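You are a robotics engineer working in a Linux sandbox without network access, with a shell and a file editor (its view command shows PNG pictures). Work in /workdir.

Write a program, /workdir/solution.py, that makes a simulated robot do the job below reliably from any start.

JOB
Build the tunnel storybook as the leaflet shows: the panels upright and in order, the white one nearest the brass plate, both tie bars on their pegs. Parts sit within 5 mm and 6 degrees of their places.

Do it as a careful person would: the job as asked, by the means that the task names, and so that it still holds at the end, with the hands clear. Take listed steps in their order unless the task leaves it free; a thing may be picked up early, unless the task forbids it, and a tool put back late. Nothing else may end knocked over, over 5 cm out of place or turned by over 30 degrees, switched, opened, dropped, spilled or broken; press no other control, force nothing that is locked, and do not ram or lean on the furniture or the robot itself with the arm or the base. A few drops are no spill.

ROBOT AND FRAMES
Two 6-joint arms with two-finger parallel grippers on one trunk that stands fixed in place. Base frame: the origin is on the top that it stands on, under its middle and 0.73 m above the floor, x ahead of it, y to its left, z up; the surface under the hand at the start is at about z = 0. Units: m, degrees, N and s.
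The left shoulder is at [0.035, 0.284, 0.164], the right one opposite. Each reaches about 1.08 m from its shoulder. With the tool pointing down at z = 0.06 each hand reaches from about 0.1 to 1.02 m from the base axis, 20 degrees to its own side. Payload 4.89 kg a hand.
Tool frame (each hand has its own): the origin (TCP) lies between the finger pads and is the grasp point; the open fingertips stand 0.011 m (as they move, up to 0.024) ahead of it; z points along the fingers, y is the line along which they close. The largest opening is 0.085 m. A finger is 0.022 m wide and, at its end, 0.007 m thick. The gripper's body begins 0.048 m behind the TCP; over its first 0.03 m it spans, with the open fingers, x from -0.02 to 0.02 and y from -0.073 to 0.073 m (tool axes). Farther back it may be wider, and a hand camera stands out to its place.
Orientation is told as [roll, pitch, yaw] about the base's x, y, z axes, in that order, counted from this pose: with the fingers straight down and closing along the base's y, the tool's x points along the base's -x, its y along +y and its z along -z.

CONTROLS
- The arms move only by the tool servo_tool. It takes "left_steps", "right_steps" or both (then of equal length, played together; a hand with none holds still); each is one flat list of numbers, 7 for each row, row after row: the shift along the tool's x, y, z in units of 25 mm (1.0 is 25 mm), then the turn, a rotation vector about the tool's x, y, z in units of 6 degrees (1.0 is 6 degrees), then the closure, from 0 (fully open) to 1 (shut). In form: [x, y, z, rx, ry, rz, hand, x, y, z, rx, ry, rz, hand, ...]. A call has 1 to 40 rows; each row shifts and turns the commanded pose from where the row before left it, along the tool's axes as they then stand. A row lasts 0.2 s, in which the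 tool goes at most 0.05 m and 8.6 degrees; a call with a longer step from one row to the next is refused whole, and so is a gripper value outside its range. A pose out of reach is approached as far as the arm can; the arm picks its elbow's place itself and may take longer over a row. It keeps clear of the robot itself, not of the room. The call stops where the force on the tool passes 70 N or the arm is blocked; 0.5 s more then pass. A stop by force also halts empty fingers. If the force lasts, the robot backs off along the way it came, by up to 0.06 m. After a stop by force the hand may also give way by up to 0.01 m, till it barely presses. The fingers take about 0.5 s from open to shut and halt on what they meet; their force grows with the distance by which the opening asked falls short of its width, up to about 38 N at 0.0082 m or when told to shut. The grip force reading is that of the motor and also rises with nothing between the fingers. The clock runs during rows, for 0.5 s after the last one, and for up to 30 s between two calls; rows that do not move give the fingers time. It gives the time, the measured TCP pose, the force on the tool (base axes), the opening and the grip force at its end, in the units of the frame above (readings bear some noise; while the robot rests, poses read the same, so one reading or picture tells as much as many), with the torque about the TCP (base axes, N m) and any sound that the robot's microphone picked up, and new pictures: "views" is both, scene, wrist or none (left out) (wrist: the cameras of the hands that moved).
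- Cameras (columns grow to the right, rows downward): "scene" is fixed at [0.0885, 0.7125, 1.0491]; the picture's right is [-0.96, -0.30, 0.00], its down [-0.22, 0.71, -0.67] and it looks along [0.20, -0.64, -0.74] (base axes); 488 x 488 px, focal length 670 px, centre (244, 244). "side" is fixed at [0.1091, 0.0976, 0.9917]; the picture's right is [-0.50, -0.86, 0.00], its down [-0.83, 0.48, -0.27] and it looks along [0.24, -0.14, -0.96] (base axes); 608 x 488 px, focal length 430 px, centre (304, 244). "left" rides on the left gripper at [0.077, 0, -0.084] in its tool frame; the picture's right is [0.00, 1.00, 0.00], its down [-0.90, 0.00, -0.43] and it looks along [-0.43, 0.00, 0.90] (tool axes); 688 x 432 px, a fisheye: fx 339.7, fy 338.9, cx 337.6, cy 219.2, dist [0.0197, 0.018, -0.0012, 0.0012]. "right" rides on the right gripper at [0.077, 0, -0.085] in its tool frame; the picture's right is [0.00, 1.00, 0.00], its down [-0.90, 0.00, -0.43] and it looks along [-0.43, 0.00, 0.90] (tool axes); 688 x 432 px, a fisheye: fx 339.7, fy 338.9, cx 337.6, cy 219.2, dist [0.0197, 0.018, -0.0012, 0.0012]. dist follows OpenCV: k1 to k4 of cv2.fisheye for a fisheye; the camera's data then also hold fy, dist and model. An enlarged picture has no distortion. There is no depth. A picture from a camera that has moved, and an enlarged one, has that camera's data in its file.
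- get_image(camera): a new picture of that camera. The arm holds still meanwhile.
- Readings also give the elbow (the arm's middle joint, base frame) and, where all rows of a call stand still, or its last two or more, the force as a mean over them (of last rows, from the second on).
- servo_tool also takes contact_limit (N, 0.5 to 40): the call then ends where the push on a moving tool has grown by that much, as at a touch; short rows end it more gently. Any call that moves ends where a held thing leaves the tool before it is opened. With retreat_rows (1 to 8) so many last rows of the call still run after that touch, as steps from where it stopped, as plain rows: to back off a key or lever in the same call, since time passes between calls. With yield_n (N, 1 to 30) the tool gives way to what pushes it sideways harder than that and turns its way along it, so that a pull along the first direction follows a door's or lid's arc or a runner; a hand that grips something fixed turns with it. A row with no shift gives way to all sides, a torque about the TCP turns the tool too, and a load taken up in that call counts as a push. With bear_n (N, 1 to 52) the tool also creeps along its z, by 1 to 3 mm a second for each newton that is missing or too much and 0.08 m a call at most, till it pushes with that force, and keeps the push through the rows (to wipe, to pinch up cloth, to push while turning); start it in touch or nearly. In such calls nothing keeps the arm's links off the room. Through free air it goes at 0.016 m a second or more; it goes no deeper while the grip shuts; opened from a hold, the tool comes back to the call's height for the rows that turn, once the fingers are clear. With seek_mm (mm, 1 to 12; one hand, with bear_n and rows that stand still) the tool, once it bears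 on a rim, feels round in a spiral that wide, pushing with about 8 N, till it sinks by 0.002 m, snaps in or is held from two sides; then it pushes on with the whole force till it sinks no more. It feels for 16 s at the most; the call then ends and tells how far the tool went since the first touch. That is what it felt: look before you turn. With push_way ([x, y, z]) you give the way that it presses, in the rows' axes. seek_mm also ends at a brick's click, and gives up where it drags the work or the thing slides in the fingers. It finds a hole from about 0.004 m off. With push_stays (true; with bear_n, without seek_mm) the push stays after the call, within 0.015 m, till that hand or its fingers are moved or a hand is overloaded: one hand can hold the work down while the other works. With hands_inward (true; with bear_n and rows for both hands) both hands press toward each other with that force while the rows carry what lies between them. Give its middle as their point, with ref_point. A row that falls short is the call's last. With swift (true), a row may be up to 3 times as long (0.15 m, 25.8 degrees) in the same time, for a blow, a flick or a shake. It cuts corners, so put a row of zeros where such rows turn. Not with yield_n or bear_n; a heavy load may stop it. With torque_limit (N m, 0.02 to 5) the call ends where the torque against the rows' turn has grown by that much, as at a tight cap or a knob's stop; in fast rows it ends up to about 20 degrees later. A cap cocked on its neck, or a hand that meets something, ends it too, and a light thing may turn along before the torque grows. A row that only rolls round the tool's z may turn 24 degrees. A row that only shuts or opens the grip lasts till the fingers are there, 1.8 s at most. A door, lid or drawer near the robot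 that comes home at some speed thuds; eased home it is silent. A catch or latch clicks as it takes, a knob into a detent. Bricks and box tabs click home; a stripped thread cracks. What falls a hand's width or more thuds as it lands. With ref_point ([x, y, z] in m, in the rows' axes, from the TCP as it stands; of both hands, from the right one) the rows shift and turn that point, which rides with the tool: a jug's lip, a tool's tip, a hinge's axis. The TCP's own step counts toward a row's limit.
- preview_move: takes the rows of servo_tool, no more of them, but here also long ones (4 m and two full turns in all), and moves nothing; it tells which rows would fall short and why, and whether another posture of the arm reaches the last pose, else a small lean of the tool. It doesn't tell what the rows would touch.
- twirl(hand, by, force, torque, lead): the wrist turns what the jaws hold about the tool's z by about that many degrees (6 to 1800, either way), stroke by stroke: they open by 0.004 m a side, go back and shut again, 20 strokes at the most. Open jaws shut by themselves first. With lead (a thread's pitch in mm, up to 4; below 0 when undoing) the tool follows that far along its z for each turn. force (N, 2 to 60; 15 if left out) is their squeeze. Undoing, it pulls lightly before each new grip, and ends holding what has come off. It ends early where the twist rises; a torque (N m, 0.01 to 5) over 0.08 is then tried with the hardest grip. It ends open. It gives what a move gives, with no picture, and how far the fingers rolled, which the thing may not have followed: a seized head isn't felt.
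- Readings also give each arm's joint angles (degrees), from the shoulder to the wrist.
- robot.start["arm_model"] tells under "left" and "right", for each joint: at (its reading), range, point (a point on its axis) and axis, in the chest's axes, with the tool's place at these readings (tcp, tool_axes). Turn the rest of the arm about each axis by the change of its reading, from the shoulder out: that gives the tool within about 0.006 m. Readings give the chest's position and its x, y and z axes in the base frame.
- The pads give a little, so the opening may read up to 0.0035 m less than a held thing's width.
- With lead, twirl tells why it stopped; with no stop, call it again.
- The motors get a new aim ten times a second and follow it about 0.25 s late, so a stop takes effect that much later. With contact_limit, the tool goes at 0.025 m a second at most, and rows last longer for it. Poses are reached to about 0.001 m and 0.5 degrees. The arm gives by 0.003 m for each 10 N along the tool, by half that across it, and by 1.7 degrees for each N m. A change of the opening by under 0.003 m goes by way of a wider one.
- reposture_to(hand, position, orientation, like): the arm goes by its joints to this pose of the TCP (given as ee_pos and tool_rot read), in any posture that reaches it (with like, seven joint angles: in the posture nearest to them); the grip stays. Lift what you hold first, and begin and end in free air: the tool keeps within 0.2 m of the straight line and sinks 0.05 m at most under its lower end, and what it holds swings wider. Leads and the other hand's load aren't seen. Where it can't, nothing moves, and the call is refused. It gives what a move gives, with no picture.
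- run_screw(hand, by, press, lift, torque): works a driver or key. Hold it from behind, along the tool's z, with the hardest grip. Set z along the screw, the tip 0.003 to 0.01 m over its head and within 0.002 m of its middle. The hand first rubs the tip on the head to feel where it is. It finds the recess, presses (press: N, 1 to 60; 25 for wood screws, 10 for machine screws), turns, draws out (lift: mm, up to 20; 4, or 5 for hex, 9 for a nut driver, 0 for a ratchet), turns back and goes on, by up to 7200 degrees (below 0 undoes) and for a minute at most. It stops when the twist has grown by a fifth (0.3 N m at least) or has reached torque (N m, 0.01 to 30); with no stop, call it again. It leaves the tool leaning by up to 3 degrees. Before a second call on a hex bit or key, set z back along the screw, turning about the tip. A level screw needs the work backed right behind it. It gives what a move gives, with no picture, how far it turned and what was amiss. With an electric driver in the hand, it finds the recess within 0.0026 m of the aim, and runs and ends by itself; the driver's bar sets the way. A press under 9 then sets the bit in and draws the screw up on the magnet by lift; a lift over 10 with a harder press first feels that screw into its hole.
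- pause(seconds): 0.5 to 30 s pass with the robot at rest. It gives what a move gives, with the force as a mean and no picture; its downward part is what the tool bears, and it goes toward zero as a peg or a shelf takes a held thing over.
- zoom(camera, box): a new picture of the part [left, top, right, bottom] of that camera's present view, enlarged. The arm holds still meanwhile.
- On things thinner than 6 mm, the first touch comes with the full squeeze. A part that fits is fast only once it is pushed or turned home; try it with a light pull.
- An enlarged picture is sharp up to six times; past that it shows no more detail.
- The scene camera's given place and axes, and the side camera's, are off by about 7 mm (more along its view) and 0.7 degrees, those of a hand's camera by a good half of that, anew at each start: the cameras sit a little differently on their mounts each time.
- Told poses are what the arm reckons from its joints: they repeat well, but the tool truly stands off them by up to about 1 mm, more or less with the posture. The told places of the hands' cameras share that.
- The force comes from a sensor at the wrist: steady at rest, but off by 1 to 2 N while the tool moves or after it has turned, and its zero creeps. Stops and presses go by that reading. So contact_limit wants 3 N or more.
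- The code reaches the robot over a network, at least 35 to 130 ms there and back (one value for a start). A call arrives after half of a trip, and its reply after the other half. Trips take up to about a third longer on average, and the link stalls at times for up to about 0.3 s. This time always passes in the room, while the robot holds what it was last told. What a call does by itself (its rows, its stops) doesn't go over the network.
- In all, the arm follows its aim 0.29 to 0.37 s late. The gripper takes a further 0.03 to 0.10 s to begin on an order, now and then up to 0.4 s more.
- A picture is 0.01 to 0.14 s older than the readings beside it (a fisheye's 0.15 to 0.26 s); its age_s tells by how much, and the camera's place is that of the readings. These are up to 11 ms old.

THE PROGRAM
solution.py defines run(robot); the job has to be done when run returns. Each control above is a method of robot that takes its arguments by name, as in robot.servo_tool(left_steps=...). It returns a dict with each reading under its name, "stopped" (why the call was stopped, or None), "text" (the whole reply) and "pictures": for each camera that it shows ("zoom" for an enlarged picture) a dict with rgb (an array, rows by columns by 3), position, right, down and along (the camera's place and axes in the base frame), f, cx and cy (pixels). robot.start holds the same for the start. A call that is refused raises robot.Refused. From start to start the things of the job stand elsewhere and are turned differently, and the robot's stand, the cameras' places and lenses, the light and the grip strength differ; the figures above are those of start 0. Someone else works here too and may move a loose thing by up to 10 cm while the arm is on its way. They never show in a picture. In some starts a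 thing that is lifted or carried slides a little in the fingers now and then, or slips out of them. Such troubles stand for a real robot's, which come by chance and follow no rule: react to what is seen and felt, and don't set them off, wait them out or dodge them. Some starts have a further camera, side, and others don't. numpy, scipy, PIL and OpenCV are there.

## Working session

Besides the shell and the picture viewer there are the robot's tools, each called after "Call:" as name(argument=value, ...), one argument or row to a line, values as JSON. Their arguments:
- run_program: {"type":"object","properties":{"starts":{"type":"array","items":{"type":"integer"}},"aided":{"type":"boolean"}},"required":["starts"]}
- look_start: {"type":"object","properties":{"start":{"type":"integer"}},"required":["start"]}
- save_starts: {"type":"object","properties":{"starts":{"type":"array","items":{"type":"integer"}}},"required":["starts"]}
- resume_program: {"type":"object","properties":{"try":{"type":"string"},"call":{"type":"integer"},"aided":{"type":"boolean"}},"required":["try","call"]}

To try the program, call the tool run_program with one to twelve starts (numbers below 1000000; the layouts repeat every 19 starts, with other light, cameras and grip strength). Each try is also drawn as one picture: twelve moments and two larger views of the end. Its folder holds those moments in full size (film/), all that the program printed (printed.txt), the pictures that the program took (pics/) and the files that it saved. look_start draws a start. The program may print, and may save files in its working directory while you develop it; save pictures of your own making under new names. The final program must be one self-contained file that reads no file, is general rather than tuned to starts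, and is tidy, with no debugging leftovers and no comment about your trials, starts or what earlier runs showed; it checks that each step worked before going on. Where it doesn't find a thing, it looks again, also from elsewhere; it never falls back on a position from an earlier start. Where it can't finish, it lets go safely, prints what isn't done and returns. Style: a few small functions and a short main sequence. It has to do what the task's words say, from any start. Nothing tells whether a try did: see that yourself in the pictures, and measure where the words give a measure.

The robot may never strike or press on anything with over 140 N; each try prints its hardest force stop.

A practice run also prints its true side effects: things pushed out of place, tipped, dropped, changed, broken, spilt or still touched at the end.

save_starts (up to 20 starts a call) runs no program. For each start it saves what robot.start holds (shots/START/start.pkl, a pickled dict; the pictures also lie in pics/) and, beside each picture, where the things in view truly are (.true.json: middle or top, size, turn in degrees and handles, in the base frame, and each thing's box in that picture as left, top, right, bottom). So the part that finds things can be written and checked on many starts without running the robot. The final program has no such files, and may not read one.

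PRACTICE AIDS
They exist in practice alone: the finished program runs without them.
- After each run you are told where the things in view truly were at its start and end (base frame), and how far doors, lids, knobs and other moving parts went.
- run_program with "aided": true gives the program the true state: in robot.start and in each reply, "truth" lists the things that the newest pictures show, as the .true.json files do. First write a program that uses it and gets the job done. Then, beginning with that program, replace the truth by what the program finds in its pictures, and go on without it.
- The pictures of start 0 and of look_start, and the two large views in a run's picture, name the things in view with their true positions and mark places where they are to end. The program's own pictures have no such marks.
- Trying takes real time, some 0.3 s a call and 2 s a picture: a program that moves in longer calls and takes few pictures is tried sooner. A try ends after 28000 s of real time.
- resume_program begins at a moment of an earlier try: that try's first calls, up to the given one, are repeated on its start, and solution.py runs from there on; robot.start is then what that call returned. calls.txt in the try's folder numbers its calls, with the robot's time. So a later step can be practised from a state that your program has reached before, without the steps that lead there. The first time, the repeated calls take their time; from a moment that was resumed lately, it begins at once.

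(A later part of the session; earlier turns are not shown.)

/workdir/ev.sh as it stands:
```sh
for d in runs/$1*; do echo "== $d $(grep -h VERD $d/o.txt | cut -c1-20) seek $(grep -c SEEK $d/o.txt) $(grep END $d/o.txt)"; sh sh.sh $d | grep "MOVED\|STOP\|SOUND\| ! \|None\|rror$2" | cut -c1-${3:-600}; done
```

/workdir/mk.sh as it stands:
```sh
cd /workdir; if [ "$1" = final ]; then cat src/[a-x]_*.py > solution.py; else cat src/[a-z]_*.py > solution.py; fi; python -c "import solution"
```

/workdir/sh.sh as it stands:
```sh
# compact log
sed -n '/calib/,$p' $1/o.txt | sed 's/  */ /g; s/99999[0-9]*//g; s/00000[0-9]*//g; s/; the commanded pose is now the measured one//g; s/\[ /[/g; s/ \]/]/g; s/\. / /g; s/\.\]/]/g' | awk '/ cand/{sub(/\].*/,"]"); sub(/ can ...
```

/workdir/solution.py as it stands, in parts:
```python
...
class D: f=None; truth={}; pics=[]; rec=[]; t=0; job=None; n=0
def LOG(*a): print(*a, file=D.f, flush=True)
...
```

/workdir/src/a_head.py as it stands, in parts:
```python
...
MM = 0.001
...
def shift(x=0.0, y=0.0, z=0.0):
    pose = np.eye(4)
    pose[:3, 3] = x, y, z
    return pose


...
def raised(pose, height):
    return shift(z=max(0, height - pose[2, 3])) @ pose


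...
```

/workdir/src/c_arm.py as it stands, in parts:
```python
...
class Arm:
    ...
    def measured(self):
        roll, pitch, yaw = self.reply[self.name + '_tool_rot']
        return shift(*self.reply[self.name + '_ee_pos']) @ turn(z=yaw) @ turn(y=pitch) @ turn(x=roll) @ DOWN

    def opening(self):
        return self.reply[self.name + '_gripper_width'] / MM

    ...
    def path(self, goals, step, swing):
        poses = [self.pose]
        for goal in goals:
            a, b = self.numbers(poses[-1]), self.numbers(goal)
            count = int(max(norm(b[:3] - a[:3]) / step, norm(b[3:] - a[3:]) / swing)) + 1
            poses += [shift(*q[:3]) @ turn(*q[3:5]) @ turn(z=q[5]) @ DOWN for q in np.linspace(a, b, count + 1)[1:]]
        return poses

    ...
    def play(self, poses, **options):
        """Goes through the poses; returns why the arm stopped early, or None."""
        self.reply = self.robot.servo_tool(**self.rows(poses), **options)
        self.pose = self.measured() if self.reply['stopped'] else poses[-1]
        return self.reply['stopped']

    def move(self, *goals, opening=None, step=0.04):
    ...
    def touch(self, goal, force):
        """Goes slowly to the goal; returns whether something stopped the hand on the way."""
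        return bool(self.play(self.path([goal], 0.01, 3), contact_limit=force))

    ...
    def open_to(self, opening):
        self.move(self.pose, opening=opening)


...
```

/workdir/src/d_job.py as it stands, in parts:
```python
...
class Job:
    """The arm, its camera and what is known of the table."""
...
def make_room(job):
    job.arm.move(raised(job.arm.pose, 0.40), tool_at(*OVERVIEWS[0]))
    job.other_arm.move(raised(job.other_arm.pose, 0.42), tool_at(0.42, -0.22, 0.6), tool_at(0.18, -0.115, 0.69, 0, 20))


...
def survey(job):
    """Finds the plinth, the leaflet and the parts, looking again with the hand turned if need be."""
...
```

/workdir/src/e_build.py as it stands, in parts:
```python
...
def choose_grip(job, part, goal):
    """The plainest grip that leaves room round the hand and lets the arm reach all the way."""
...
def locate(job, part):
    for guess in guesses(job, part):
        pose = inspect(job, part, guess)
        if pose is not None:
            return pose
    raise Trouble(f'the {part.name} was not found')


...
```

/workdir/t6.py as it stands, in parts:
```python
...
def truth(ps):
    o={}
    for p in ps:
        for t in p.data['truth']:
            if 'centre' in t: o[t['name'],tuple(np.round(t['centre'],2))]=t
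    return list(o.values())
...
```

Call:
run_program(
  starts=[44,45,46,47,48,49,50,51,52,53,54,55],
  aided=true,
)

```text
start 44: the program ran to its end; ended at 453 s after 262 calls; force stops 0; side effects: none; picture: runs/028_start44/film.png
truly, at the start (base frame, m): black pleated side middle [0.368, 0.201, 0.069], turned -150.0 degrees; black pleated side middle [0.389, -0.282, 0.069], turned -176.0 degrees; white painted panel middle [0.294, -0.288, 0.051], turned -86.0 degrees; green painted panel middle [0.207, 0.109, 0.051], turned -60.0 degrees; yellow painted panel middle [0.205, -0.294, 0.051], turned -86.0 degrees; teal painted panel middle [0.324, 0.176, 0.051], turned -60.0 degrees; pink painted panel middle [0.339, -0.285, 0.051], turned -86.0 degrees; blue painted panel middle [0.246, 0.131, 0.051], turned -60.0 degrees; red painted panel middle [0.249, -0.291, 0.051], turned -86.0 degrees; orange painted panel middle [0.285, 0.154, 0.051], turned -60.0 degrees; dark tie bar middle [0.162, -0.086, 0.005], turned 151.0 degrees; dark tie bar middle [0.475, -0.056, 0.005], turned -98.0 degrees; storybook leaflet middle [0.617, 0.008, 0.133], turned -89.0 degrees; brown front cover middle [0.49, 0.442, 0.014], turned -90.0 degrees; orange page flap middle [0.405, 0.42, 0.012], turned to -0.0 degrees (shut 180.0, open 0.0); dark wooden plinth middle [0.34, -0.062, 0.019], turned -90.0 degrees
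truly, at the end (base frame, m): black pleated side middle [0.341, -0.121, 0.076], turned 90.0 degrees; black pleated side middle [0.341, -0.004, 0.076], turned -90.0 degrees; white painted panel middle [0.282, -0.063, 0.078], turned -90.0 degrees; green painted panel middle [0.299, -0.062, 0.078], turned -90.0 degrees; yellow painted panel middle [0.316, -0.062, 0.078], turned -90.0 degrees; teal painted panel middle [0.333, -0.062, 0.078], turned -90.0 degrees; pink painted panel middle [0.35, -0.062, 0.078], turned -90.0 degrees; blue painted panel middle [0.367, -0.062, 0.078], turned -90.0 degrees; red painted panel middle [0.383, -0.062, 0.078], turned -90.0 degrees; orange painted panel middle [0.4, -0.063, 0.078], turned -90.0 degrees; dark tie bar middle [0.405, -0.062, 0.131], turned 90.0 degrees; dark tie bar middle [0.276, -0.062, 0.131], turned -90.0 degrees; dark wooden plinth middle [0.341, -0.063, 0.019], turned -90.0 degrees; slotted rack middle [0.303, -0.288, 0.01], turned -86.0 degrees; slotted rack middle [0.293, 0.158, 0.01], turned -60.0 degrees; storybook leaflet middle [0.617, 0.008, 0.133], turned -89.0 degrees
truly, parts that move: orange page flap turns from 180 (shut) to 0 (open) degrees: -0 at the start, -0 to -0 on the way, -0 at the end; purple page flap turns from 180 (shut) to 0 (open) degrees: -0 at the start, -0 to -0 on the way, -0 at the end
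blue panel: stopped in row 8 (left hand): the held thing left the tool; the commanded pose is now the measured one
The storybook is built.

start 45: the program ran to its end; ended at 493 s after 271 calls; force stops 0; side effects: none; picture: runs/028_start45/film.png
truly, at the start (base frame, m): black pleated side middle [0.449, 0.186, 0.069], turned -169.0 degrees; black pleated side middle [0.376, -0.261, 0.069], turned -154.0 degrees; white painted panel middle [0.291, -0.303, 0.051], turned -64.0 degrees; green painted panel middle [0.267, 0.152, 0.051], turned -79.0 degrees; yellow painted panel middle [0.21, -0.343, 0.051], turned -64.0 degrees; teal painted panel middle [0.4, 0.177, 0.051], turned -79.0 degrees; pink painted panel middle [0.331, -0.283, 0.051], turned -64.0 degrees; blue painted panel middle [0.311, 0.16, 0.051], turned -79.0 degrees; red painted panel middle [0.25, -0.323, 0.051], turned -64.0 degrees; orange painted panel middle [0.356, 0.168, 0.051], turned -79.0 degrees; dark tie bar middle [0.193, -0.043, 0.005], turned -90.0 degrees; dark tie bar middle [0.483, -0.103, 0.005], turned -102.0 degrees; storybook leaflet middle [0.617, -0.106, 0.133], turned -90.0 degrees; slotted rack middle [0.363, 0.17, 0.01], turned -79.0 degrees; brown front cover middle [0.49, 0.442, 0.014], turned -90.0 degrees; orange page flap middle [0.405, 0.42, 0.012], turned to -0.0 degrees (shut 180.0, open 0.0)
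truly, at the end (base frame, m): black pleated side middle [0.34, -0.005, 0.076], turned -90.0 degrees; black pleated side middle [0.34, -0.121, 0.076], turned 90.0 degrees; white painted panel middle [0.281, -0.063, 0.078], turned -90.0 degrees; green painted panel middle [0.298, -0.063, 0.078], turned -90.0 degrees; yellow painted panel middle [0.315, -0.063, 0.078], turned -90.0 degrees; teal painted panel middle [0.332, -0.063, 0.078], turned -90.0 degrees; pink painted panel middle [0.349, -0.063, 0.078], turned -90.0 degrees; blue painted panel middle [0.366, -0.063, 0.078], turned -90.0 degrees; red painted panel middle [0.383, -0.063, 0.078], turned -90.0 degrees; orange painted panel middle [0.4, -0.063, 0.078], turned -90.0 degrees; dark tie bar middle [0.404, -0.063, 0.131], turned -90.0 degrees; dark tie bar middle [0.275, -0.063, 0.131], turned -90.0 degrees; dark wooden plinth middle [0.341, -0.063, 0.019], turned -90.0 degrees; slotted rack middle [0.297, -0.3, 0.01], turned -64.0 degrees; slotted rack middle [0.36, 0.169, 0.01], turned -79.0 degrees; storybook leaflet middle [0.617, -0.106, 0.133], turned -90.0 degrees
truly, parts that move: orange page flap turns from 180 (shut) to 0 (open) degrees: -0 at the start, -0 to -0 on the way, -0 at the end; purple page flap turns from 180 (shut) to 0 (open) degrees: -0 at the start, -0 to -0 on the way, -0 at the end
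The storybook is built.

start 46: the program ran to its end; ended at 458 s after 253 calls; force stops 0; side effects: none; picture: runs/028_start46/film.png
truly, at the start (base frame, m): black pleated side middle [0.377, 0.147, 0.069], turned -174.0 degrees; black pleated side middle [0.428, -0.307, 0.069], turned 176.0 degrees; white painted panel middle [0.334, -0.3, 0.051], turned -94.0 degrees; green painted panel middle [0.194, 0.127, 0.051], turned -84.0 degrees; yellow painted panel middle [0.244, -0.293, 0.051], turned -94.0 degrees; teal painted panel middle [0.328, 0.141, 0.051], turned -84.0 degrees; pink painted panel middle [0.379, -0.303, 0.051], turned -94.0 degrees; blue painted panel middle [0.238, 0.132, 0.051], turned -84.0 degrees; red painted panel middle [0.289, -0.296, 0.051], turned -94.0 degrees; orange painted panel middle [0.283, 0.136, 0.051], turned -84.0 degrees; dark tie bar middle [0.203, -0.065, 0.005], turned -102.0 degrees; dark tie bar middle [0.515, -0.041, 0.005], turned 90.0 degrees; storybook leaflet middle [0.663, -0.075, 0.133], turned -86.0 degrees; orange page flap middle [0.455, 0.42, 0.012], turned to -0.0 degrees (shut 180.0, open 0.0); brown front cover middle [0.54, 0.442, 0.014], turned -90.0 degrees; slotted rack middle [0.291, 0.137, 0.01], turned -84.0 degrees
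truly, at the end (base frame, m): black pleated side middle [0.391, -0.004, 0.076], turned -90.0 degrees; black pleated side middle [0.391, -0.121, 0.076], turned 90.0 degrees; white painted panel middle [0.331, -0.063, 0.078], turned -90.0 degrees; green painted panel middle [0.349, -0.063, 0.078], turned -90.0 degrees; yellow painted panel middle [0.366, -0.063, 0.078], turned -90.0 degrees; teal painted panel middle [0.383, -0.062, 0.078], turned -90.0 degrees; pink painted panel middle [0.4, -0.063, 0.078], turned -90.0 degrees; blue painted panel middle [0.416, -0.063, 0.078], turned -90.0 degrees; red painted panel middle [0.433, -0.063, 0.078], turned -90.0 degrees; orange painted panel middle [0.45, -0.063, 0.078], turned -90.0 degrees; dark tie bar middle [0.326, -0.062, 0.131], turned -90.0 degrees; dark tie bar middle [0.456, -0.062, 0.131], turned 90.0 degrees; dark wooden plinth middle [0.391, -0.063, 0.019], turned -90.0 degrees; slotted rack middle [0.345, -0.301, 0.01], turned -95.0 degrees; slotted rack middle [0.294, 0.138, 0.01], turned -84.0 degrees; storybook leaflet middle [0.663, -0.075, 0.133], turned -86.0 degrees
truly, parts that move: orange page flap turns from 180 (shut) to 0 (open) degrees: -0 at the start, -0 to -0 on the way, -0 at the end; purple page flap turns from 180 (shut) to 0 (open) degrees: -0 at the start, -0 to -0 on the way, -0 at the end
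The storybook is built.

start 47: the program ran to its end; ended at 462 s after 275 calls; force stops 0; side effects: none; picture: runs/028_start47/film.png
truly, at the start (base frame, m): black pleated side middle [0.412, 0.134, 0.069], turned 168.0 degrees; black pleated side middle [0.359, -0.31, 0.069], turned 172.0 degrees; white painted panel middle [0.265, -0.297, 0.051], turned -98.0 degrees; green painted panel middle [0.231, 0.173, 0.051], turned -102.0 degrees; yellow painted panel middle [0.176, -0.284, 0.051], turned -98.0 degrees; teal painted panel middle [0.363, 0.144, 0.051], turned -102.0 degrees; pink painted panel middle [0.31, -0.303, 0.051], turned -98.0 degrees; blue painted panel middle [0.275, 0.163, 0.051], turned -102.0 degrees; red painted panel middle [0.221, -0.29, 0.051], turned -98.0 degrees; orange painted panel middle [0.319, 0.154, 0.051], turned -102.0 degrees; dark tie bar middle [0.147, -0.146, 0.005], turned 5.0 degrees; dark tie bar middle [0.479, -0.09, 0.005], turned 70.0 degrees; storybook leaflet middle [0.624, -0.062, 0.133], turned -90.0 degrees; dark wooden plinth middle [0.34, -0.062, 0.019], turned -90.0 degrees; brown front cover middle [0.49, 0.442, 0.014], turned -90.0 degrees; slotted rack middle [0.273, -0.298, 0.01], turned -98.0 degrees
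truly, at the end (base frame, m): black pleated side middle [0.341, -0.004, 0.076], turned -90.0 degrees; black pleated side middle [0.341, -0.121, 0.076], turned 90.0 degrees; white painted panel middle [0.281, -0.063, 0.078], turned -90.0 degrees; green painted panel middle [0.298, -0.063, 0.078], turned -90.0 degrees; yellow painted panel middle [0.316, -0.063, 0.078], turned -90.0 degrees; teal painted panel middle [0.333, -0.063, 0.078], turned -90.0 degrees; pink painted panel middle [0.35, -0.063, 0.078], turned -90.0 degrees; blue painted panel middle [0.366, -0.063, 0.078], turned -90.0 degrees; red painted panel middle [0.383, -0.063, 0.078], turned -90.0 degrees; orange painted panel middle [0.4, -0.063, 0.078], turned -90.0 degrees; dark tie bar middle [0.275, -0.063, 0.131], turned 90.0 degrees; dark tie bar middle [0.406, -0.063, 0.131], turned 90.0 degrees; dark wooden plinth middle [0.341, -0.062, 0.019], turned -90.0 degrees; slotted rack middle [0.327, 0.152, 0.01], turned -102.0 degrees; slotted rack middle [0.276, -0.298, 0.01], turned -98.0 degrees; storybook leaflet middle [0.624, -0.062, 0.133], turned -90.0 degrees
truly, parts that move: orange page flap turns from 180 (shut) to 0 (open) degrees: -0 at the start, -0 to -0 on the way, -0 at the end; purple page flap turns from 180 (shut) to 0 (open) degrees: -0 at the start, -0 to -0 on the way, -0 at the end
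The storybook is built.

start 48: the program ran to its end; ended at 446 s after 253 calls; force stops 0; side effects: none; picture: runs/028_start48/film.png
truly, at the start (base frame, m): black pleated side middle [0.523, 0.126, 0.069], turned 175.0 degrees; black pleated side middle [0.451, -0.355, 0.069], turned 165.0 degrees; white painted panel middle [0.36, -0.329, 0.051], turned -105.0 degrees; green painted panel middle [0.339, 0.143, 0.051], turned -95.0 degrees; yellow painted panel middle [0.273, -0.305, 0.051], turned -105.0 degrees; teal painted panel middle [0.474, 0.131, 0.051], turned -95.0 degrees; pink painted panel middle [0.403, -0.341, 0.051], turned -105.0 degrees; blue painted panel middle [0.384, 0.139, 0.051], turned -95.0 degrees; red painted panel middle [0.316, -0.317, 0.051], turned -105.0 degrees; orange painted panel middle [0.429, 0.135, 0.051], turned -95.0 degrees; dark tie bar middle [0.201, 0.093, 0.005], turned 103.0 degrees; dark tie bar middle [0.547, -0.187, 0.005], turned -91.0 degrees; storybook leaflet middle [0.674, -0.112, 0.133], turned -90.0 degrees; brown front cover middle [0.54, 0.393, 0.014], turned -90.0 degrees; slotted rack middle [0.437, 0.134, 0.01], turned -95.0 degrees; orange page flap middle [0.455, 0.37, 0.012], turned to -0.0 degrees (shut 180.0, open 0.0)
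truly, at the end (base frame, m): black pleated side middle [0.391, -0.054, 0.076], turned -90.0 degrees; black pleated side middle [0.391, -0.171, 0.076], turned 90.0 degrees; white painted panel middle [0.331, -0.113, 0.078], turned -90.0 degrees; green painted panel middle [0.349, -0.113, 0.078], turned -90.0 degrees; yellow painted panel middle [0.366, -0.113, 0.078], turned -90.0 degrees; teal painted panel middle [0.383, -0.113, 0.078], turned -90.0 degrees; pink painted panel middle [0.4, -0.113, 0.078], turned -90.0 degrees; blue painted panel middle [0.416, -0.113, 0.078], turned -90.0 degrees; red painted panel middle [0.433, -0.112, 0.078], turned -90.0 degrees; orange painted panel middle [0.45, -0.113, 0.078], turned -90.0 degrees; dark tie bar middle [0.455, -0.113, 0.131], turned 90.0 degrees; dark tie bar middle [0.326, -0.113, 0.131], turned -90.0 degrees; dark wooden plinth middle [0.391, -0.112, 0.019], turned -90.0 degrees; slotted rack middle [0.37, -0.332, 0.01], turned -105.0 degrees; slotted rack middle [0.439, 0.134, 0.01], turned -95.0 degrees; storybook leaflet middle [0.674, -0.112, 0.133], turned -90.0 degrees
truly, parts that move: orange page flap turns from 180 (shut) to 0 (open) degrees: -0 at the start, -0 to -0 on the way, -0 at the end; purple page flap turns from 180 (shut) to 0 (open) degrees: -0 at the start, -0 to -0 on the way, -0 at the end
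orange panel: stopped in row 7 (left hand): the held thing left the tool; the commanded pose is now the measured one
front tie bar: stopped in row 11 (left hand): the held thing left the tool; the commanded pose is now the measured one
The storybook is built.

start 49: the program ran to its end; ended at 461 s after 255 calls; force stops 0; side effects: none; picture: runs/028_start49/film.png
truly, at the start (base frame, m): black pleated side middle [0.509, 0.082, 0.069], turned 171.0 degrees; black pleated side middle [0.484, -0.33, 0.069], turned -169.0 degrees; white painted panel middle [0.391, -0.347, 0.051], turned -79.0 degrees; green painted panel middle [0.326, 0.11, 0.051], turned -99.0 degrees; yellow painted panel middle [0.303, -0.364, 0.051], turned -79.0 degrees; teal painted panel middle [0.46, 0.089, 0.051], turned -99.0 degrees; pink painted panel middle [0.435, -0.339, 0.051], turned -79.0 degrees; blue painted panel middle [0.371, 0.103, 0.051], turned -99.0 degrees; red painted panel middle [0.347, -0.356, 0.051], turned -79.0 degrees; orange painted panel middle [0.415, 0.096, 0.051], turned -99.0 degrees; dark tie bar middle [0.197, -0.175, 0.005], turned 168.0 degrees; dark tie bar middle [0.513, -0.157, 0.005], turned -93.0 degrees; storybook leaflet middle [0.662, -0.157, 0.133], turned -91.0 degrees; dark wooden plinth middle [0.39, -0.112, 0.019], turned -90.0 degrees; slotted rack middle [0.423, 0.095, 0.01], turned -99.0 degrees; slotted rack middle [0.399, -0.346, 0.01], turned -79.0 degrees
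truly, at the end (base frame, m): black pleated side middle [0.391, -0.054, 0.076], turned -90.0 degrees; black pleated side middle [0.39, -0.172, 0.076], turned 90.0 degrees; white painted panel middle [0.331, -0.113, 0.078], turned -90.0 degrees; green painted panel middle [0.348, -0.114, 0.078], turned -90.0 degrees; yellow painted panel middle [0.366, -0.113, 0.078], turned -90.0 degrees; teal painted panel middle [0.383, -0.113, 0.078], turned -90.0 degrees; pink painted panel middle [0.4, -0.113, 0.078], turned -90.0 degrees; blue painted panel middle [0.417, -0.113, 0.078], turned -90.0 degrees; red painted panel middle [0.433, -0.113, 0.078], turned -90.0 degrees; orange painted panel middle [0.45, -0.113, 0.078], turned -90.0 degrees; dark tie bar middle [0.454, -0.113, 0.131], turned 90.0 degrees; dark tie bar middle [0.325, -0.114, 0.131], turned -90.0 degrees; dark wooden plinth middle [0.391, -0.113, 0.019], turned -90.0 degrees; slotted rack middle [0.399, -0.346, 0.01], turned -79.0 degrees; slotted rack middle [0.421, 0.096, 0.01], turned -98.0 degrees; storybook leaflet middle [0.662, -0.157, 0.133], turned -91.0 degrees
truly, parts that move: orange page flap turns from 180 (shut) to 0 (open) degrees: -0 at the start, -0 to -0 on the way, -0 at the end; purple page flap turns from 180 (shut) to 0 (open) degrees: -0 at the start, -0 to -0 on the way, -0 at the end
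The storybook is built.

start 50: the program ran to its end; ended at 458 s after 253 calls; force stops 0; side effects: none; picture: runs/028_start50/film.png
truly, at the start (base frame, m): black pleated side middle [0.385, 0.191, 0.069], turned 176.0 degrees; black pleated side middle [0.448, -0.27, 0.069], turned -153.0 degrees; white painted panel middle [0.364, -0.314, 0.051], turned -63.0 degrees; green painted panel middle [0.201, 0.205, 0.051], turned -94.0 degrees; yellow painted panel middle [0.284, -0.355, 0.051], turned -63.0 degrees; teal painted panel middle [0.336, 0.194, 0.051], turned -94.0 degrees; pink painted panel middle [0.404, -0.293, 0.051], turned -63.0 degrees; blue painted panel middle [0.246, 0.201, 0.051], turned -94.0 degrees; red painted panel middle [0.324, -0.334, 0.051], turned -63.0 degrees; orange painted panel middle [0.291, 0.198, 0.051], turned -94.0 degrees; dark tie bar middle [0.172, -0.094, 0.005], turned -98.0 degrees; dark tie bar middle [0.483, -0.068, 0.005], turned -76.0 degrees; storybook leaflet middle [0.624, -0.062, 0.133], turned -90.0 degrees; brown front cover middle [0.49, 0.442, 0.014], turned -90.0 degrees; orange page flap middle [0.405, 0.42, 0.012], turned to -0.0 degrees (shut 180.0, open 0.0); orange fold-up page middle [0.35, 0.442, 0.012], turned -90.0 degrees
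truly, at the end (base frame, m): black pleated side middle [0.34, -0.122, 0.076], turned 90.0 degrees; black pleated side middle [0.34, -0.005, 0.076], turned -90.0 degrees; white painted panel middle [0.281, -0.063, 0.078], turned -90.0 degrees; green painted panel middle [0.298, -0.063, 0.078], turned -90.0 degrees; yellow painted panel middle [0.315, -0.063, 0.078], turned -90.0 degrees; teal painted panel middle [0.332, -0.063, 0.078], turned -90.0 degrees; pink painted panel middle [0.349, -0.063, 0.078], turned -90.0 degrees; blue painted panel middle [0.366, -0.063, 0.078], turned -90.0 degrees; red painted panel middle [0.383, -0.063, 0.078], turned -90.0 degrees; orange painted panel middle [0.4, -0.063, 0.078], turned -90.0 degrees; dark tie bar middle [0.275, -0.063, 0.131], turned -90.0 degrees; dark tie bar middle [0.404, -0.064, 0.131], turned -90.0 degrees; dark wooden plinth middle [0.341, -0.063, 0.019], turned -90.0 degrees; slotted rack middle [0.37, -0.31, 0.01], turned -62.0 degrees; storybook leaflet middle [0.624, -0.062, 0.133], turned -90.0 degrees; slotted rack middle [0.297, 0.197, 0.01], turned -95.0 degrees
truly, parts that move: orange page flap turns from 180 (shut) to 0 (open) degrees: -0 at the start, -0 to -0 on the way, -0 at the end; purple page flap turns from 180 (shut) to 0 (open) degrees: -0 at the start, -0 to -0 on the way, -0 at the end
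The storybook is built.

start 51: the program ran to its end; ended at 431 s after 253 calls; force stops 0; side effects: none; picture: runs/028_start51/film.png
truly, at the start (base frame, m): black pleated side middle [0.395, 0.168, 0.069], turned -161.0 degrees; black pleated side middle [0.513, -0.324, 0.069], turned 178.0 degrees; white painted panel middle [0.418, -0.32, 0.051], turned -92.0 degrees; green painted panel middle [0.221, 0.107, 0.051], turned -71.0 degrees; yellow painted panel middle [0.328, -0.317, 0.051], turned -92.0 degrees; teal painted panel middle [0.348, 0.152, 0.051], turned -71.0 degrees; pink painted panel middle [0.463, -0.322, 0.051], turned -92.0 degrees; blue painted panel middle [0.263, 0.122, 0.051], turned -71.0 degrees; red painted panel middle [0.373, -0.319, 0.051], turned -92.0 degrees; orange painted panel middle [0.306, 0.137, 0.051], turned -71.0 degrees; dark tie bar middle [0.137, -0.147, 0.005], turned -113.0 degrees; dark tie bar middle [0.533, -0.093, 0.005], turned -95.0 degrees; storybook leaflet middle [0.669, -0.139, 0.133], turned -88.0 degrees; slotted rack middle [0.426, -0.321, 0.01], turned -92.0 degrees; dark wooden plinth middle [0.39, -0.112, 0.019], turned -90.0 degrees; brown front cover middle [0.54, 0.392, 0.014], turned -90.0 degrees
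truly, at the end (base frame, m): black pleated side middle [0.39, -0.054, 0.076], turned -90.0 degrees; black pleated side middle [0.391, -0.17, 0.076], turned 90.0 degrees; white painted panel middle [0.332, -0.113, 0.078], turned -90.0 degrees; green painted panel middle [0.349, -0.113, 0.078], turned -90.0 degrees; yellow painted panel middle [0.366, -0.113, 0.078], turned -90.0 degrees; teal painted panel middle [0.383, -0.113, 0.078], turned -90.0 degrees; pink painted panel middle [0.399, -0.112, 0.078], turned -90.0 degrees; blue painted panel middle [0.416, -0.112, 0.078], turned -90.0 degrees; red painted panel middle [0.433, -0.113, 0.078], turned -90.0 degrees; orange painted panel middle [0.45, -0.113, 0.078], turned -90.0 degrees; dark tie bar middle [0.454, -0.112, 0.131], turned -90.0 degrees; dark tie bar middle [0.325, -0.112, 0.131], turned -90.0 degrees; dark wooden plinth middle [0.391, -0.112, 0.019], turned -90.0 degrees; slotted rack middle [0.426, -0.321, 0.01], turned -92.0 degrees; storybook leaflet middle [0.669, -0.139, 0.133], turned -88.0 degrees; slotted rack middle [0.313, 0.139, 0.01], turned -70.0 degrees
truly, parts that move: orange page flap turns from 180 (shut) to 0 (open) degrees: -0 at the start, -0 to -0 on the way, -0 at the end; purple page flap turns from 180 (shut) to 0 (open) degrees: -0 at the start, -0 to -0 on the way, -0 at the end
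The storybook is built.

start 52: the program ran to its end; ended at 435 s after 253 calls; force stops 0; side effects: none; picture: runs/028_start52/film.png
truly, at the start (base frame, m): black pleated side middle [0.467, 0.091, 0.069], turned 170.0 degrees; black pleated side middle [0.488, -0.335, 0.069], turned -170.0 degrees; white painted panel middle [0.395, -0.351, 0.051], turned -80.0 degrees; green painted panel middle [0.285, 0.124, 0.051], turned -100.0 degrees; yellow painted panel middle [0.306, -0.366, 0.051], turned -80.0 degrees; teal painted panel middle [0.418, 0.1, 0.051], turned -100.0 degrees; pink painted panel middle [0.439, -0.343, 0.051], turned -80.0 degrees; blue painted panel middle [0.329, 0.116, 0.051], turned -100.0 degrees; red painted panel middle [0.351, -0.358, 0.051], turned -80.0 degrees; orange painted panel middle [0.373, 0.108, 0.051], turned -100.0 degrees; dark tie bar middle [0.228, -0.022, 0.005], turned -87.0 degrees; dark tie bar middle [0.522, -0.129, 0.005], turned -87.0 degrees; storybook leaflet middle [0.654, -0.12, 0.133], turned -89.0 degrees; slotted rack middle [0.403, -0.349, 0.01], turned -80.0 degrees; slotted rack middle [0.381, 0.106, 0.01], turned -100.0 degrees; orange page flap middle [0.455, 0.37, 0.012], turned to -0.0 degrees (shut 180.0, open 0.0)
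truly, at the end (base frame, m): black pleated side middle [0.391, -0.171, 0.076], turned 90.0 degrees; black pleated side middle [0.391, -0.054, 0.076], turned -90.0 degrees; white painted panel middle [0.332, -0.112, 0.078], turned -90.0 degrees; green painted panel middle [0.349, -0.113, 0.078], turned -90.0 degrees; yellow painted panel middle [0.366, -0.113, 0.078], turned -90.0 degrees; teal painted panel middle [0.383, -0.113, 0.078], turned -90.0 degrees; pink painted panel middle [0.4, -0.113, 0.078], turned -90.0 degrees; blue painted panel middle [0.416, -0.113, 0.078], turned -90.0 degrees; red painted panel middle [0.433, -0.112, 0.078], turned -90.0 degrees; orange painted panel middle [0.45, -0.113, 0.078], turned -90.0 degrees; dark tie bar middle [0.456, -0.113, 0.131], turned -90.0 degrees; dark tie bar middle [0.326, -0.113, 0.131], turned -90.0 degrees; dark wooden plinth middle [0.391, -0.112, 0.019], turned -90.0 degrees; slotted rack middle [0.39, 0.105, 0.01], turned -100.0 degrees; storybook leaflet middle [0.654, -0.12, 0.133], turned -89.0 degrees; slotted rack middle [0.411, -0.349, 0.01], turned -80.0 degrees
truly, parts that move: orange page flap turns from 180 (shut) to 0 (open) degrees: -0 at the start, -0 to -0 on the way, -0 at the end; purple page flap turns from 180 (shut) to 0 (open) degrees: -0 at the start, -0 to -0 on the way, -0 at the end
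The storybook is built.

start 53: the program ran to its end; ended at 448 s after 262 calls; force stops 0; side effects: none; picture: runs/028_start53/film.png
truly, at the start (base frame, m): black pleated side middle [0.457, 0.197, 0.069], turned -180.0 degrees; black pleated side middle [0.411, -0.296, 0.069], turned 174.0 degrees; white painted panel middle [0.317, -0.287, 0.051], turned -96.0 degrees; green painted panel middle [0.273, 0.196, 0.051], turned -90.0 degrees; yellow painted panel middle [0.227, -0.278, 0.051], turned -96.0 degrees; teal painted panel middle [0.408, 0.196, 0.051], turned -90.0 degrees; pink painted panel middle [0.362, -0.291, 0.051], turned -96.0 degrees; blue painted panel middle [0.318, 0.196, 0.051], turned -90.0 degrees; red painted panel middle [0.272, -0.283, 0.051], turned -96.0 degrees; orange painted panel middle [0.363, 0.196, 0.051], turned -90.0 degrees; dark tie bar middle [0.095, 0.051, 0.005], turned 71.0 degrees; dark tie bar middle [0.474, -0.087, 0.005], turned -96.0 degrees; brown front cover middle [0.49, 0.442, 0.014], turned -90.0 degrees; storybook leaflet middle [0.607, -0.095, 0.133], turned -89.0 degrees; orange page flap middle [0.405, 0.42, 0.012], turned to -0.0 degrees (shut 180.0, open 0.0); orange fold-up page middle [0.35, 0.442, 0.012], turned -90.0 degrees
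truly, at the end (base frame, m): black pleated side middle [0.341, -0.004, 0.076], turned -90.0 degrees; black pleated side middle [0.341, -0.121, 0.076], turned 90.0 degrees; white painted panel middle [0.281, -0.063, 0.078], turned -90.0 degrees; green painted panel middle [0.299, -0.063, 0.078], turned -90.0 degrees; yellow painted panel middle [0.316, -0.063, 0.078], turned -90.0 degrees; teal painted panel middle [0.333, -0.063, 0.078], turned -90.0 degrees; pink painted panel middle [0.349, -0.063, 0.078], turned -90.0 degrees; blue painted panel middle [0.367, -0.063, 0.078], turned -90.0 degrees; red painted panel middle [0.383, -0.063, 0.078], turned -90.0 degrees; orange painted panel middle [0.401, -0.063, 0.078], turned -90.0 degrees; dark tie bar middle [0.275, -0.063, 0.131], turned 90.0 degrees; dark tie bar middle [0.405, -0.062, 0.131], turned -90.0 degrees; dark wooden plinth middle [0.341, -0.063, 0.019], turned -90.0 degrees; slotted rack middle [0.324, -0.288, 0.01], turned -96.0 degrees; storybook leaflet middle [0.607, -0.095, 0.133], turned -89.0 degrees; slotted rack middle [0.37, 0.196, 0.01], turned -89.0 degrees
truly, parts that move: orange page flap turns from 180 (shut) to 0 (open) degrees: -0 at the start, -0 to -0 on the way, -0 at the end; purple page flap turns from 180 (shut) to 0 (open) degrees: -0 at the start, -0 to -0 on the way, -0 at the end
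red panel: stopped in row 8 (left hand): the held thing left the tool; the commanded pose is now the measured one
The storybook is built.

start 54: the program ran to its end; ended at 457 s after 253 calls; force stops 0; side effects: none; picture: runs/028_start54/film.png
truly, at the start (base frame, m): black pleated side middle [0.431, 0.191, 0.069], turned -164.0 degrees; black pleated side middle [0.433, -0.35, 0.069], turned 166.0 degrees; white painted panel middle [0.342, -0.326, 0.051], turned -104.0 degrees; green painted panel middle [0.253, 0.141, 0.051], turned -74.0 degrees; yellow painted panel middle [0.254, -0.304, 0.051], turned -104.0 degrees; teal painted panel middle [0.383, 0.178, 0.051], turned -74.0 degrees; pink painted panel middle [0.385, -0.337, 0.051], turned -104.0 degrees; blue painted panel middle [0.297, 0.154, 0.051], turned -74.0 degrees; red painted panel middle [0.298, -0.315, 0.051], turned -104.0 degrees; orange painted panel middle [0.34, 0.166, 0.051], turned -74.0 degrees; dark tie bar middle [0.191, -0.019, 0.005], turned -124.0 degrees; dark tie bar middle [0.145, -0.186, 0.005], turned 175.0 degrees; storybook leaflet middle [0.605, -0.14, 0.133], turned -93.0 degrees; dark wooden plinth middle [0.34, -0.062, 0.019], turned -90.0 degrees; slotted rack middle [0.349, -0.328, 0.01], turned -104.0 degrees; brown front cover middle [0.49, 0.442, 0.014], turned -90.0 degrees
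truly, at the end (base frame, m): black pleated side middle [0.34, -0.004, 0.076], turned -90.0 degrees; black pleated side middle [0.34, -0.121, 0.076], turned 90.0 degrees; white painted panel middle [0.281, -0.062, 0.078], turned -90.0 degrees; green painted panel middle [0.298, -0.063, 0.078], turned -90.0 degrees; yellow painted panel middle [0.315, -0.062, 0.078], turned -90.0 degrees; teal painted panel middle [0.332, -0.063, 0.078], turned -90.0 degrees; pink painted panel middle [0.349, -0.062, 0.078], turned -90.0 degrees; blue painted panel middle [0.366, -0.063, 0.078], turned -90.0 degrees; red painted panel middle [0.383, -0.062, 0.078], turned -90.0 degrees; orange painted panel middle [0.4, -0.062, 0.078], turned -90.0 degrees; dark tie bar middle [0.404, -0.064, 0.131], turned -90.0 degrees; dark tie bar middle [0.275, -0.064, 0.131], turned 90.0 degrees; dark wooden plinth middle [0.341, -0.063, 0.019], turned -90.0 degrees; slotted rack middle [0.348, -0.328, 0.01], turned -105.0 degrees; storybook leaflet middle [0.605, -0.14, 0.133], turned -93.0 degrees; slotted rack middle [0.346, 0.167, 0.01], turned -75.0 degrees
truly, parts that move: purple page flap turns from 180 (shut) to 0 (open) degrees: -0 at the start, -0 to -0 on the way, -0 at the end; orange page flap turns from 180 (shut) to 0 (open) degrees: -0 at the start, -0 to -0 on the way, -0 at the end
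The storybook is built.

start 55: the program ran to its end; ended at 614 s after 343 calls; force stops 0; side effects: none; picture: runs/028_start55/film.png
truly, at the start (base frame, m): black pleated side middle [0.379, 0.166, 0.069], turned 165.0 degrees; black pleated side middle [0.394, -0.328, 0.069], turned 173.0 degrees; white painted panel middle [0.3, -0.317, 0.051], turned -97.0 degrees; green painted panel middle [0.201, 0.213, 0.051], turned -105.0 degrees; yellow painted panel middle [0.211, -0.305, 0.051], turned -97.0 degrees; teal painted panel middle [0.331, 0.178, 0.051], turned -105.0 degrees; pink painted panel middle [0.345, -0.322, 0.051], turned -97.0 degrees; blue painted panel middle [0.244, 0.201, 0.051], turned -105.0 degrees; red painted panel middle [0.256, -0.311, 0.051], turned -97.0 degrees; orange painted panel middle [0.288, 0.19, 0.051], turned -105.0 degrees; dark tie bar middle [0.135, 0.006, 0.005], turned -176.0 degrees; dark tie bar middle [0.479, 0.008, 0.005], turned -89.0 degrees; storybook leaflet middle [0.617, -0.018, 0.133], turned -89.0 degrees; dark wooden plinth middle [0.34, -0.062, 0.019], turned -90.0 degrees; slotted rack middle [0.308, -0.318, 0.01], turned -97.0 degrees; brown front cover middle [0.49, 0.442, 0.014], turned -90.0 degrees
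truly, at the end (base frame, m): black pleated side middle [0.341, -0.121, 0.076], turned 90.0 degrees; black pleated side middle [0.341, -0.004, 0.076], turned -90.0 degrees; white painted panel middle [0.281, -0.063, 0.078], turned -90.0 degrees; green painted panel middle [0.299, -0.063, 0.078], turned -90.0 degrees; yellow painted panel middle [0.316, -0.063, 0.078], turned -90.0 degrees; teal painted panel middle [0.333, -0.063, 0.078], turned -90.0 degrees; pink painted panel middle [0.35, -0.063, 0.078], turned -90.0 degrees; blue painted panel middle [0.366, -0.063, 0.078], turned -90.0 degrees; red painted panel middle [0.383, -0.063, 0.078], turned -90.0 degrees; orange painted panel middle [0.4, -0.063, 0.078], turned -90.0 degrees; dark tie bar middle [0.275, -0.063, 0.131], turned -90.0 degrees; dark tie bar middle [0.405, -0.063, 0.131], turned -90.0 degrees; dark wooden plinth middle [0.341, -0.063, 0.019], turned -90.0 degrees; slotted rack middle [0.296, 0.187, 0.01], turned -105.0 degrees; storybook leaflet middle [0.617, -0.018, 0.133], turned -89.0 degrees; slotted rack middle [0.31, -0.318, 0.01], turned -97.0 degrees
truly, parts that move: orange page flap turns from 180 (shut) to 0 (open) degrees: -0 at the start, -0 to -0 on the way, -0 at the end; purple page flap turns from 180 (shut) to 0 (open) degrees: -0 at the start, -0 to -0 on the way, -0 at the end
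white panel: stopped in row 9 (left hand): the held thing left the tool; the commanded pose is now the measured one
front tie bar: stopped in row 10 (left hand): the held thing left the tool; the commanded pose is now the measured one
front tie bar: stopped in row 9 (left hand): the held thing left the tool; the commanded pose is now the measured one
front tie bar: stopped in row 11 (left hand): the held thing left the tool; the commanded pose is now the measured one
The storybook is built.
```

```bash
cd /workdir; for d in runs/028*; do echo "$d $(grep -h VERD $d/o.txt | cut -c1-20) seek $(grep -c SEEK $d/o.txt) none $(grep -c None $d/o.txt)"; done; sh sh.sh runs/028_start55 | grep "tie bar |"; echo; sh sh.sh runs/028_start48 | grep "front tie bar |"; echo; sh ev.sh 028 '\|SEEK' 500 | grep -v "^==\|left the tool"
```

```text
runs/028_start44 VERDICT OK 1.4 [] seek 0 none 0
runs/028_start45 VERDICT OK 2.0 [] seek 0 none 0
runs/028_start46 VERDICT OK 1.1 [] seek 0 none 0
runs/028_start47 VERDICT OK 1.4 [] seek 0 none 1
runs/028_start48 VERDICT OK 1.4 [] seek 0 none 0
runs/028_start49 VERDICT OK 2.0 [] seek 1 none 0
runs/028_start50 VERDICT OK 2.2 [] seek 0 none 0
runs/028_start51 VERDICT OK 2.0 [] seek 0 none 0
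runs/028_start52 VERDICT OK 1.1 [] seek 0 none 0
runs/028_start53 VERDICT OK 1.4 [] seek 0 none 0
runs/028_start54 VERDICT OK 2.2 [] seek 0 none 0
runs/028_start55 VERDICT BAD 1.0 [('f seek 2 none 2
# 34 back tie bar | r0.75 f0.99 seen 37 [-0.7 -0.5 0.2 -0.6 0] | grip [-0 -0 1] | r0.72 f0.94 held 45 [0.4 1.4 0] err [0.4 -0.4 -0 0.2 0] | touch 1 10.3 | r0.80 f0.98 seen 52 [-0.1 -0.9 0.1 0.1 0] |
# 234 back tie bar | r0.73 f0.97 seen 237 [-0 -0.7 0.2 0.2 0] | grip [0 0 -1] | r0.70 f0.93 held 245 [-0.8 1.8 0] err [-0 -0.3 0.7 0 0] | touch 1 10.2 | r0.68 f0.98 seen 252 [-0.8 0 0.7 -0.1 0] |
# 252 front tie bar | r0.69 f0.86 seen 255 [0.5 -0.8 0.1 -0 0] | grip [0 0 -1] | STOP 261 stopped in row 10 (left hand): the held thing left the tool | SOUND 261 heard: thud | SLID 261 [63.3 -164.8 -69.7 28.2 -0] w 0.0 z 0.221 | ! 261 put stopped in row 10 (left hand): the held thing left the tool | r0.10 f0.15 r0.06 f0.13 seen 268 None | front tie bar [-1.9 -1.1 0 -1 0]; r0.70 f0.97 seen 287 [0.2 -0.9 0.1 -0.1 0] | grip [0 0 -1] | STOP 292 stopped in row 9 (left hand): the held thing left the tool | SLID 292 [0.1 -0.5 -135.1 0.1 -0] w 0.0 z 0.161 | ! 292 pick stopped in row 9 (left hand): the held thing left the tool | SLID 293 [0.1 -0.7 -161.4 0.1 -0] w 0.0 z 0.190 | r0.69 f0.98 seen 296 [-0.1 -0.5 0.2 -0.2 0] | grip [0 0 -1] | STOP 301 stopped in row 11 (left hand): the held thing left the tool | SOUND 301 heard: thud | SLID 301 [-1.2 22.4 -194.8 0.1 -180] w 0.0 z 0.220 | ! 301 pick stopped in row 11 (left hand): the held thing left the tool | r0.16 f0.35 r0.16 f0.25 seen 308 None | front tie bar [-1.4 -0.3 0 -1 180]; r0.74 f0.97 seen 327 [0.3 -0.6 0.1 0.1 180] | grip [0 0 -1] | SLID 331 [0.3 0.2 0 -0.1 -180] w 14.1 z 0.026 | r0.68 f0.94 held 335 [0.2 1.4 0] err [-0.1 0.2 1.3 -0.1 180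] | touch 1 10.1 | r0.68 f0.85 seen 342 [-1.3 -0.5 0.7 -0.2 180] |VERDICT BAD 1.0 [('front tie bar', array([0., -1., 0., 0., 180]))] |

# 225 front tie bar | r0.63 f0.89 seen 228 [-0.6 -1.4 0.1 0.1 0] | grip [0 0 -1] | STOP 233 stopped in row 11 (left hand): the held thing left the tool | SOUND 233 heard: thud | SLID 233 [72.2 93.9 -70.1 0.8 -0] w 0.0 z 0.221 | ! 233 pick stopped in row 11 (left hand): the held thing left the tool | r0.63 f0.89 seen 237 [0.3 -1.5 0.1 0.5 0] | grip [0 0 -1] | SLID 241 [1 0.7 0.7 0.5 -3] w 14.1 z 0.026 | r0.66 f0.95 held 245 [1.4 1.6 0] err [0.3 -1 0.3 0.1 2] | touch 1 10.6 | r0.67 f0.75 seen 252 [-1.1 -1.3 0.1 0.1 0] |VERDICT OK 1.4 [] |

# 234 front tie bar | r0.02 f0.05 r0.03 f0.06 seen 240 None | front tie bar [-1 0.1 0 1 0]; r0.58 f0.72 seen 259 [1.1 -0.4 0.1 0.2 0] | grip [0 0 -1] | r0.57 f0.91 held 267 [-0.3 1.7 0] err [0.5 0.3 1.3 -0.3 0] | touch 1 10.5 | r0.68 f0.93 seen 274 [0.4 -1.3 0.7 0.2 0] |VERDICT OK 1.4 [] |
# 52 left side | r0.67 f0.86 seen 55 [-1 -0.5 -0.2 0.4 3] | grip [-0 -0 1] | r0.69 f0.76 held 63 [1.9 -0.6 0] err [0.2 -0.9 0.3 0.2 1] | touch 1 29.4 | SEEK : [-0.001, 0.0014, -0.0201] |ch | touch 1 9.3 | r0.67 f0.83 seen 72 [-0.7 0.2 0.4 0.2 0] |
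# 52 left side | r0.75 f0.85 seen 55 [-1 -0.6 -0.2 -0.3 3] | grip [-0 -0 1] | r0.72 f0.79 held 63 [1 -0.2 0] err [0.4 -0.2 1.2 -0.2 0] | SLID 64 [1.4 0.3 -5.2 0.2 -0] w 14.1 z 0.167 | touch 1 14.1 | SEEK : [-0.0028, -0.0011, 0.0007] |c | r0.57 f0.81 held 70 [0.8 -4.4 0] err [0.1 0.2 1.4 0.1 1] | touch 1 29.4 | SEEK : [-0.0008, 0.0002, -0.0193] |c | touch 1 9.9 | r0.65 f0.79 seen 79 [-0.4 0.8 0.6 0.3 1] |
```

```bash
cd /workdir; python - <<'E'
import glob,re,numpy as np
np.set_printoptions(precision=1,suppress=True,linewidth=170)
H={'bar':[],'side':[]}; 
for d in sorted(glob.glob('runs/016_*')+glob.glob('runs/017_*')+glob.glob('runs/024_*')+glob.glob('runs/028_*')):
    cur=None; ev=[]; last=0
    for l in open(d+'/o.txt'):
        if l.startswith('#'): cur=l.split()[-1]; last=0
        m=re.search(r'\[([^\]]*)\]',l)
        if ' held ' in l and 'err' in l and cur in H:
            v=np.array(m.group(1).split(),float); H[cur].append(v[:2])
        if 'SLID' in l and 'w 0.0' not in l:
            v=np.array(m.group(1).split(),float)
            if abs(v[2]-last)>3 or abs(v[0])>3.2: ev.append('%s(%.0f,%.0f)'%(cur[0],v[0],v[2]-last)); last=v[2]
        if 'STOP' in l and 'left the tool' in l: ev.append(cur.upper()+re.search(r'row (\d+)',l).group(1))
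    if ev: print(d[5:],*ev)
for k,v in H.items(): v=np.array(v); print(k,len(v),np.sort(v[:,1])[:12],np.sort(v[:,1])[-4:],np.sort(abs(v[:,0]))[-6:])
E
sh sh.sh runs/028_start55 | grep "side |" | cut -c1-700
```

```text
016_start10 s(0,-15) p(-1,-6) p(-1,-4) b(-1,7)
016_start17 p(-0,-6) PANEL8
016_start7 PANEL9
016_start9 s(-1,-7) p(0,-4)
017_start12 p(0,-4)
017_start14 s(0,-6) p(-0,-6) p(-1,-6)
017_start16 s(1,-6)
017_start18 PANEL9
017_start21 s(1,-7) s(-0,-4)
017_start9 s(-1,-8) BAR10
024_start22 SIDE9
024_start24 p(1,-5) p(1,-4)
024_start27 p(0,-6)
024_start28 p(2,-3) PANEL7
024_start30 s(0,-6) PANEL8 p(-1,-6) p(-0,-4)
024_start32 p(1,-8) p(1,-6) p(1,-5) p(0,-5)
028_start44 s(-2,-9) PANEL8 p(0,-7) p(-1,-4)
028_start48 PANEL7 BAR11
028_start53 s(-1,-6) PANEL8 p(-1,-6)
028_start55 s(1,-5) PANEL9 BAR10 BAR9 BAR11
bar 106 [-1.3 -1.1 -0.6 -0.6 -0.5 -0.3 -0.3 -0.2 -0.2 -0.1  0.   0. ] [1.9 1.9 2.1 2.1] [1.5 1.7 1.7 1.7 2.  2.3]
side 77 [-13.8 -10.   -7.3  -6.5  -6.3  -6.2  -6.1  -5.6  -5.2  -4.4  -1.8  -1.6] [0.8 0.9 0.9 1. ] [1.9 1.9 1.9 2.1 2.2 2.3]
# 52 left side | r0.75 f0.85 seen 55 [-1 -0.6 -0.2 -0.3 3] | grip [-0 -0 1] | r0.72 f0.79 held 63 [1 -0.2 0] err [0.4 -0.2 1.2 -0.2 0] | SLID 64 [1.4 0.3 -5.2 0.2 -0] w 14.1 z 0.167 | touch 1 14.1 | SEEK : [-0.0028, -0.0011, 0.0007] |c | r0.57 f0.81 held 70 [0.8 -4.4 0] err [0.1 0.2 1.4 0.1 1] | touch 1 29.4 | SEEK : [-0.0008, 0.0002, -0.0193] |c | touch 1 9.9 | r0.65 f0.79 seen 79 [-0.4 0.8 0.6 0.3 1] |
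# 79 right side | r0.67 f0.79 seen 82 [-1.5 -1.1 -0.3 -0.1 3] | grip [0 0 -1] | r0.69 f0.82 held 90 [0.6 0.7 0] err [-0.5 -0.3 0.5 -0.2 0] | touch 1 9.9 | r0.64 f0.76 seen 97 [-0 -1 0.7 0 0] |
```

```bash
cd /workdir; cat > src/y_test.py <<'E'
def run(robot):
    job=Job(robot); arm=job.arm; make_room(job); survey(job)
    bar=min(job.parts[-2:],key=lambda b:b.pose[0,3])
    bar.pose=locate(job,bar); grip=choose_grip(job,bar,bar.pose)
    def tr():
        t=min(D.truth['dark tie bar'],key=lambda t:t['centre'][0]); return t['centre'],t['yaw'],t['tilt']
    tool=bar.pose@grip
    arm.move(raised(tool,.06),opening=28); arm.touch(shift(z=-.01)@tool,3); arm.move(arm.pose); LOG('table',(arm.measured()-tool)[2,3]/MM,arm.reply['left_mean force'])
    for dz in (0.5,1,1.5,2):
        arm.move(shift(z=.5*MM)@arm.pose); LOG('  ',(arm.measured()-tool)[2,3]/MM,arm.reply['left_mean force'])
    for ask in (0,10,12):
        for up in (3,4,5,6,7,8):
            c,yaw,tilt=tr()
            if tilt%180>5: LOG('tilted'); return
            low=shift(c[0]-bar.pose[0,3],c[1]-bar.pose[1,3],up*MM)@tool
            arm.move(low,opening=28); z=(arm.measured()-tool)[2,3]/MM; arm.open_to(ask); f=arm.reply['left_grasp_force']; w=arm.opening()
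            arm.play(arm.path([shift(z=.006)@low]*12,.01,5)); LOG('ask',ask,'up %.1f'%z,'F',f,'w %.1f %.1f'%(w,arm.opening()),tr())
            arm.move(low); arm.open_to(28)
E
sh mk.sh
```

```text
(no output)
```

Call:
run_program(
  starts=[46],
  aided=true,
)

```text
start 46: the program ran to its end; ended at 251 s after 135 calls; force stops 0; side effects: none; picture: runs/029_start46/film.png
truly, at the start (base frame, m): black pleated side middle [0.377, 0.147, 0.069], turned -174.0 degrees; black pleated side middle [0.428, -0.307, 0.069], turned 176.0 degrees; white painted panel middle [0.334, -0.3, 0.051], turned -94.0 degrees; green painted panel middle [0.194, 0.127, 0.051], turned -84.0 degrees; yellow painted panel middle [0.244, -0.293, 0.051], turned -94.0 degrees; teal painted panel middle [0.328, 0.141, 0.051], turned -84.0 degrees; pink painted panel middle [0.379, -0.303, 0.051], turned -94.0 degrees; blue painted panel middle [0.238, 0.132, 0.051], turned -84.0 degrees; red painted panel middle [0.289, -0.296, 0.051], turned -94.0 degrees; orange painted panel middle [0.283, 0.136, 0.051], turned -84.0 degrees; dark tie bar middle [0.203, -0.065, 0.005], turned -102.0 degrees; dark tie bar middle [0.515, -0.041, 0.005], turned 90.0 degrees; storybook leaflet middle [0.663, -0.075, 0.133], turned -86.0 degrees; orange page flap middle [0.455, 0.42, 0.012], turned to -0.0 degrees (shut 180.0, open 0.0); brown front cover middle [0.54, 0.442, 0.014], turned -90.0 degrees; slotted rack middle [0.291, 0.137, 0.01], turned -84.0 degrees
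truly, at the end (base frame, m): black pleated side middle [0.377, 0.147, 0.069], turned -174.0 degrees; black pleated side middle [0.428, -0.307, 0.069], turned 176.0 degrees; white painted panel middle [0.334, -0.3, 0.051], turned -94.0 degrees; green painted panel middle [0.194, 0.127, 0.051], turned -84.0 degrees; yellow painted panel middle [0.244, -0.293, 0.051], turned -94.0 degrees; teal painted panel middle [0.328, 0.141, 0.051], turned -84.0 degrees; pink painted panel middle [0.379, -0.303, 0.051], turned -94.0 degrees; blue painted panel middle [0.238, 0.132, 0.051], turned -84.0 degrees; red painted panel middle [0.289, -0.296, 0.051], turned -94.0 degrees; orange painted panel middle [0.283, 0.136, 0.051], turned -84.0 degrees; dark tie bar middle [0.204, -0.065, 0.005], turned -102.0 degrees; dark tie bar middle [0.515, -0.041, 0.005], turned 90.0 degrees; dark wooden plinth middle [0.39, -0.062, 0.019], turned -90.0 degrees; slotted rack middle [0.291, 0.137, 0.01], turned -84.0 degrees; slotted rack middle [0.342, -0.3, 0.01], turned -94.0 degrees
truly, parts that move: orange page flap turns from 180 (shut) to 0 (open) degrees: -0 at the start, -0 to -0 on the way, -0 at the end
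```

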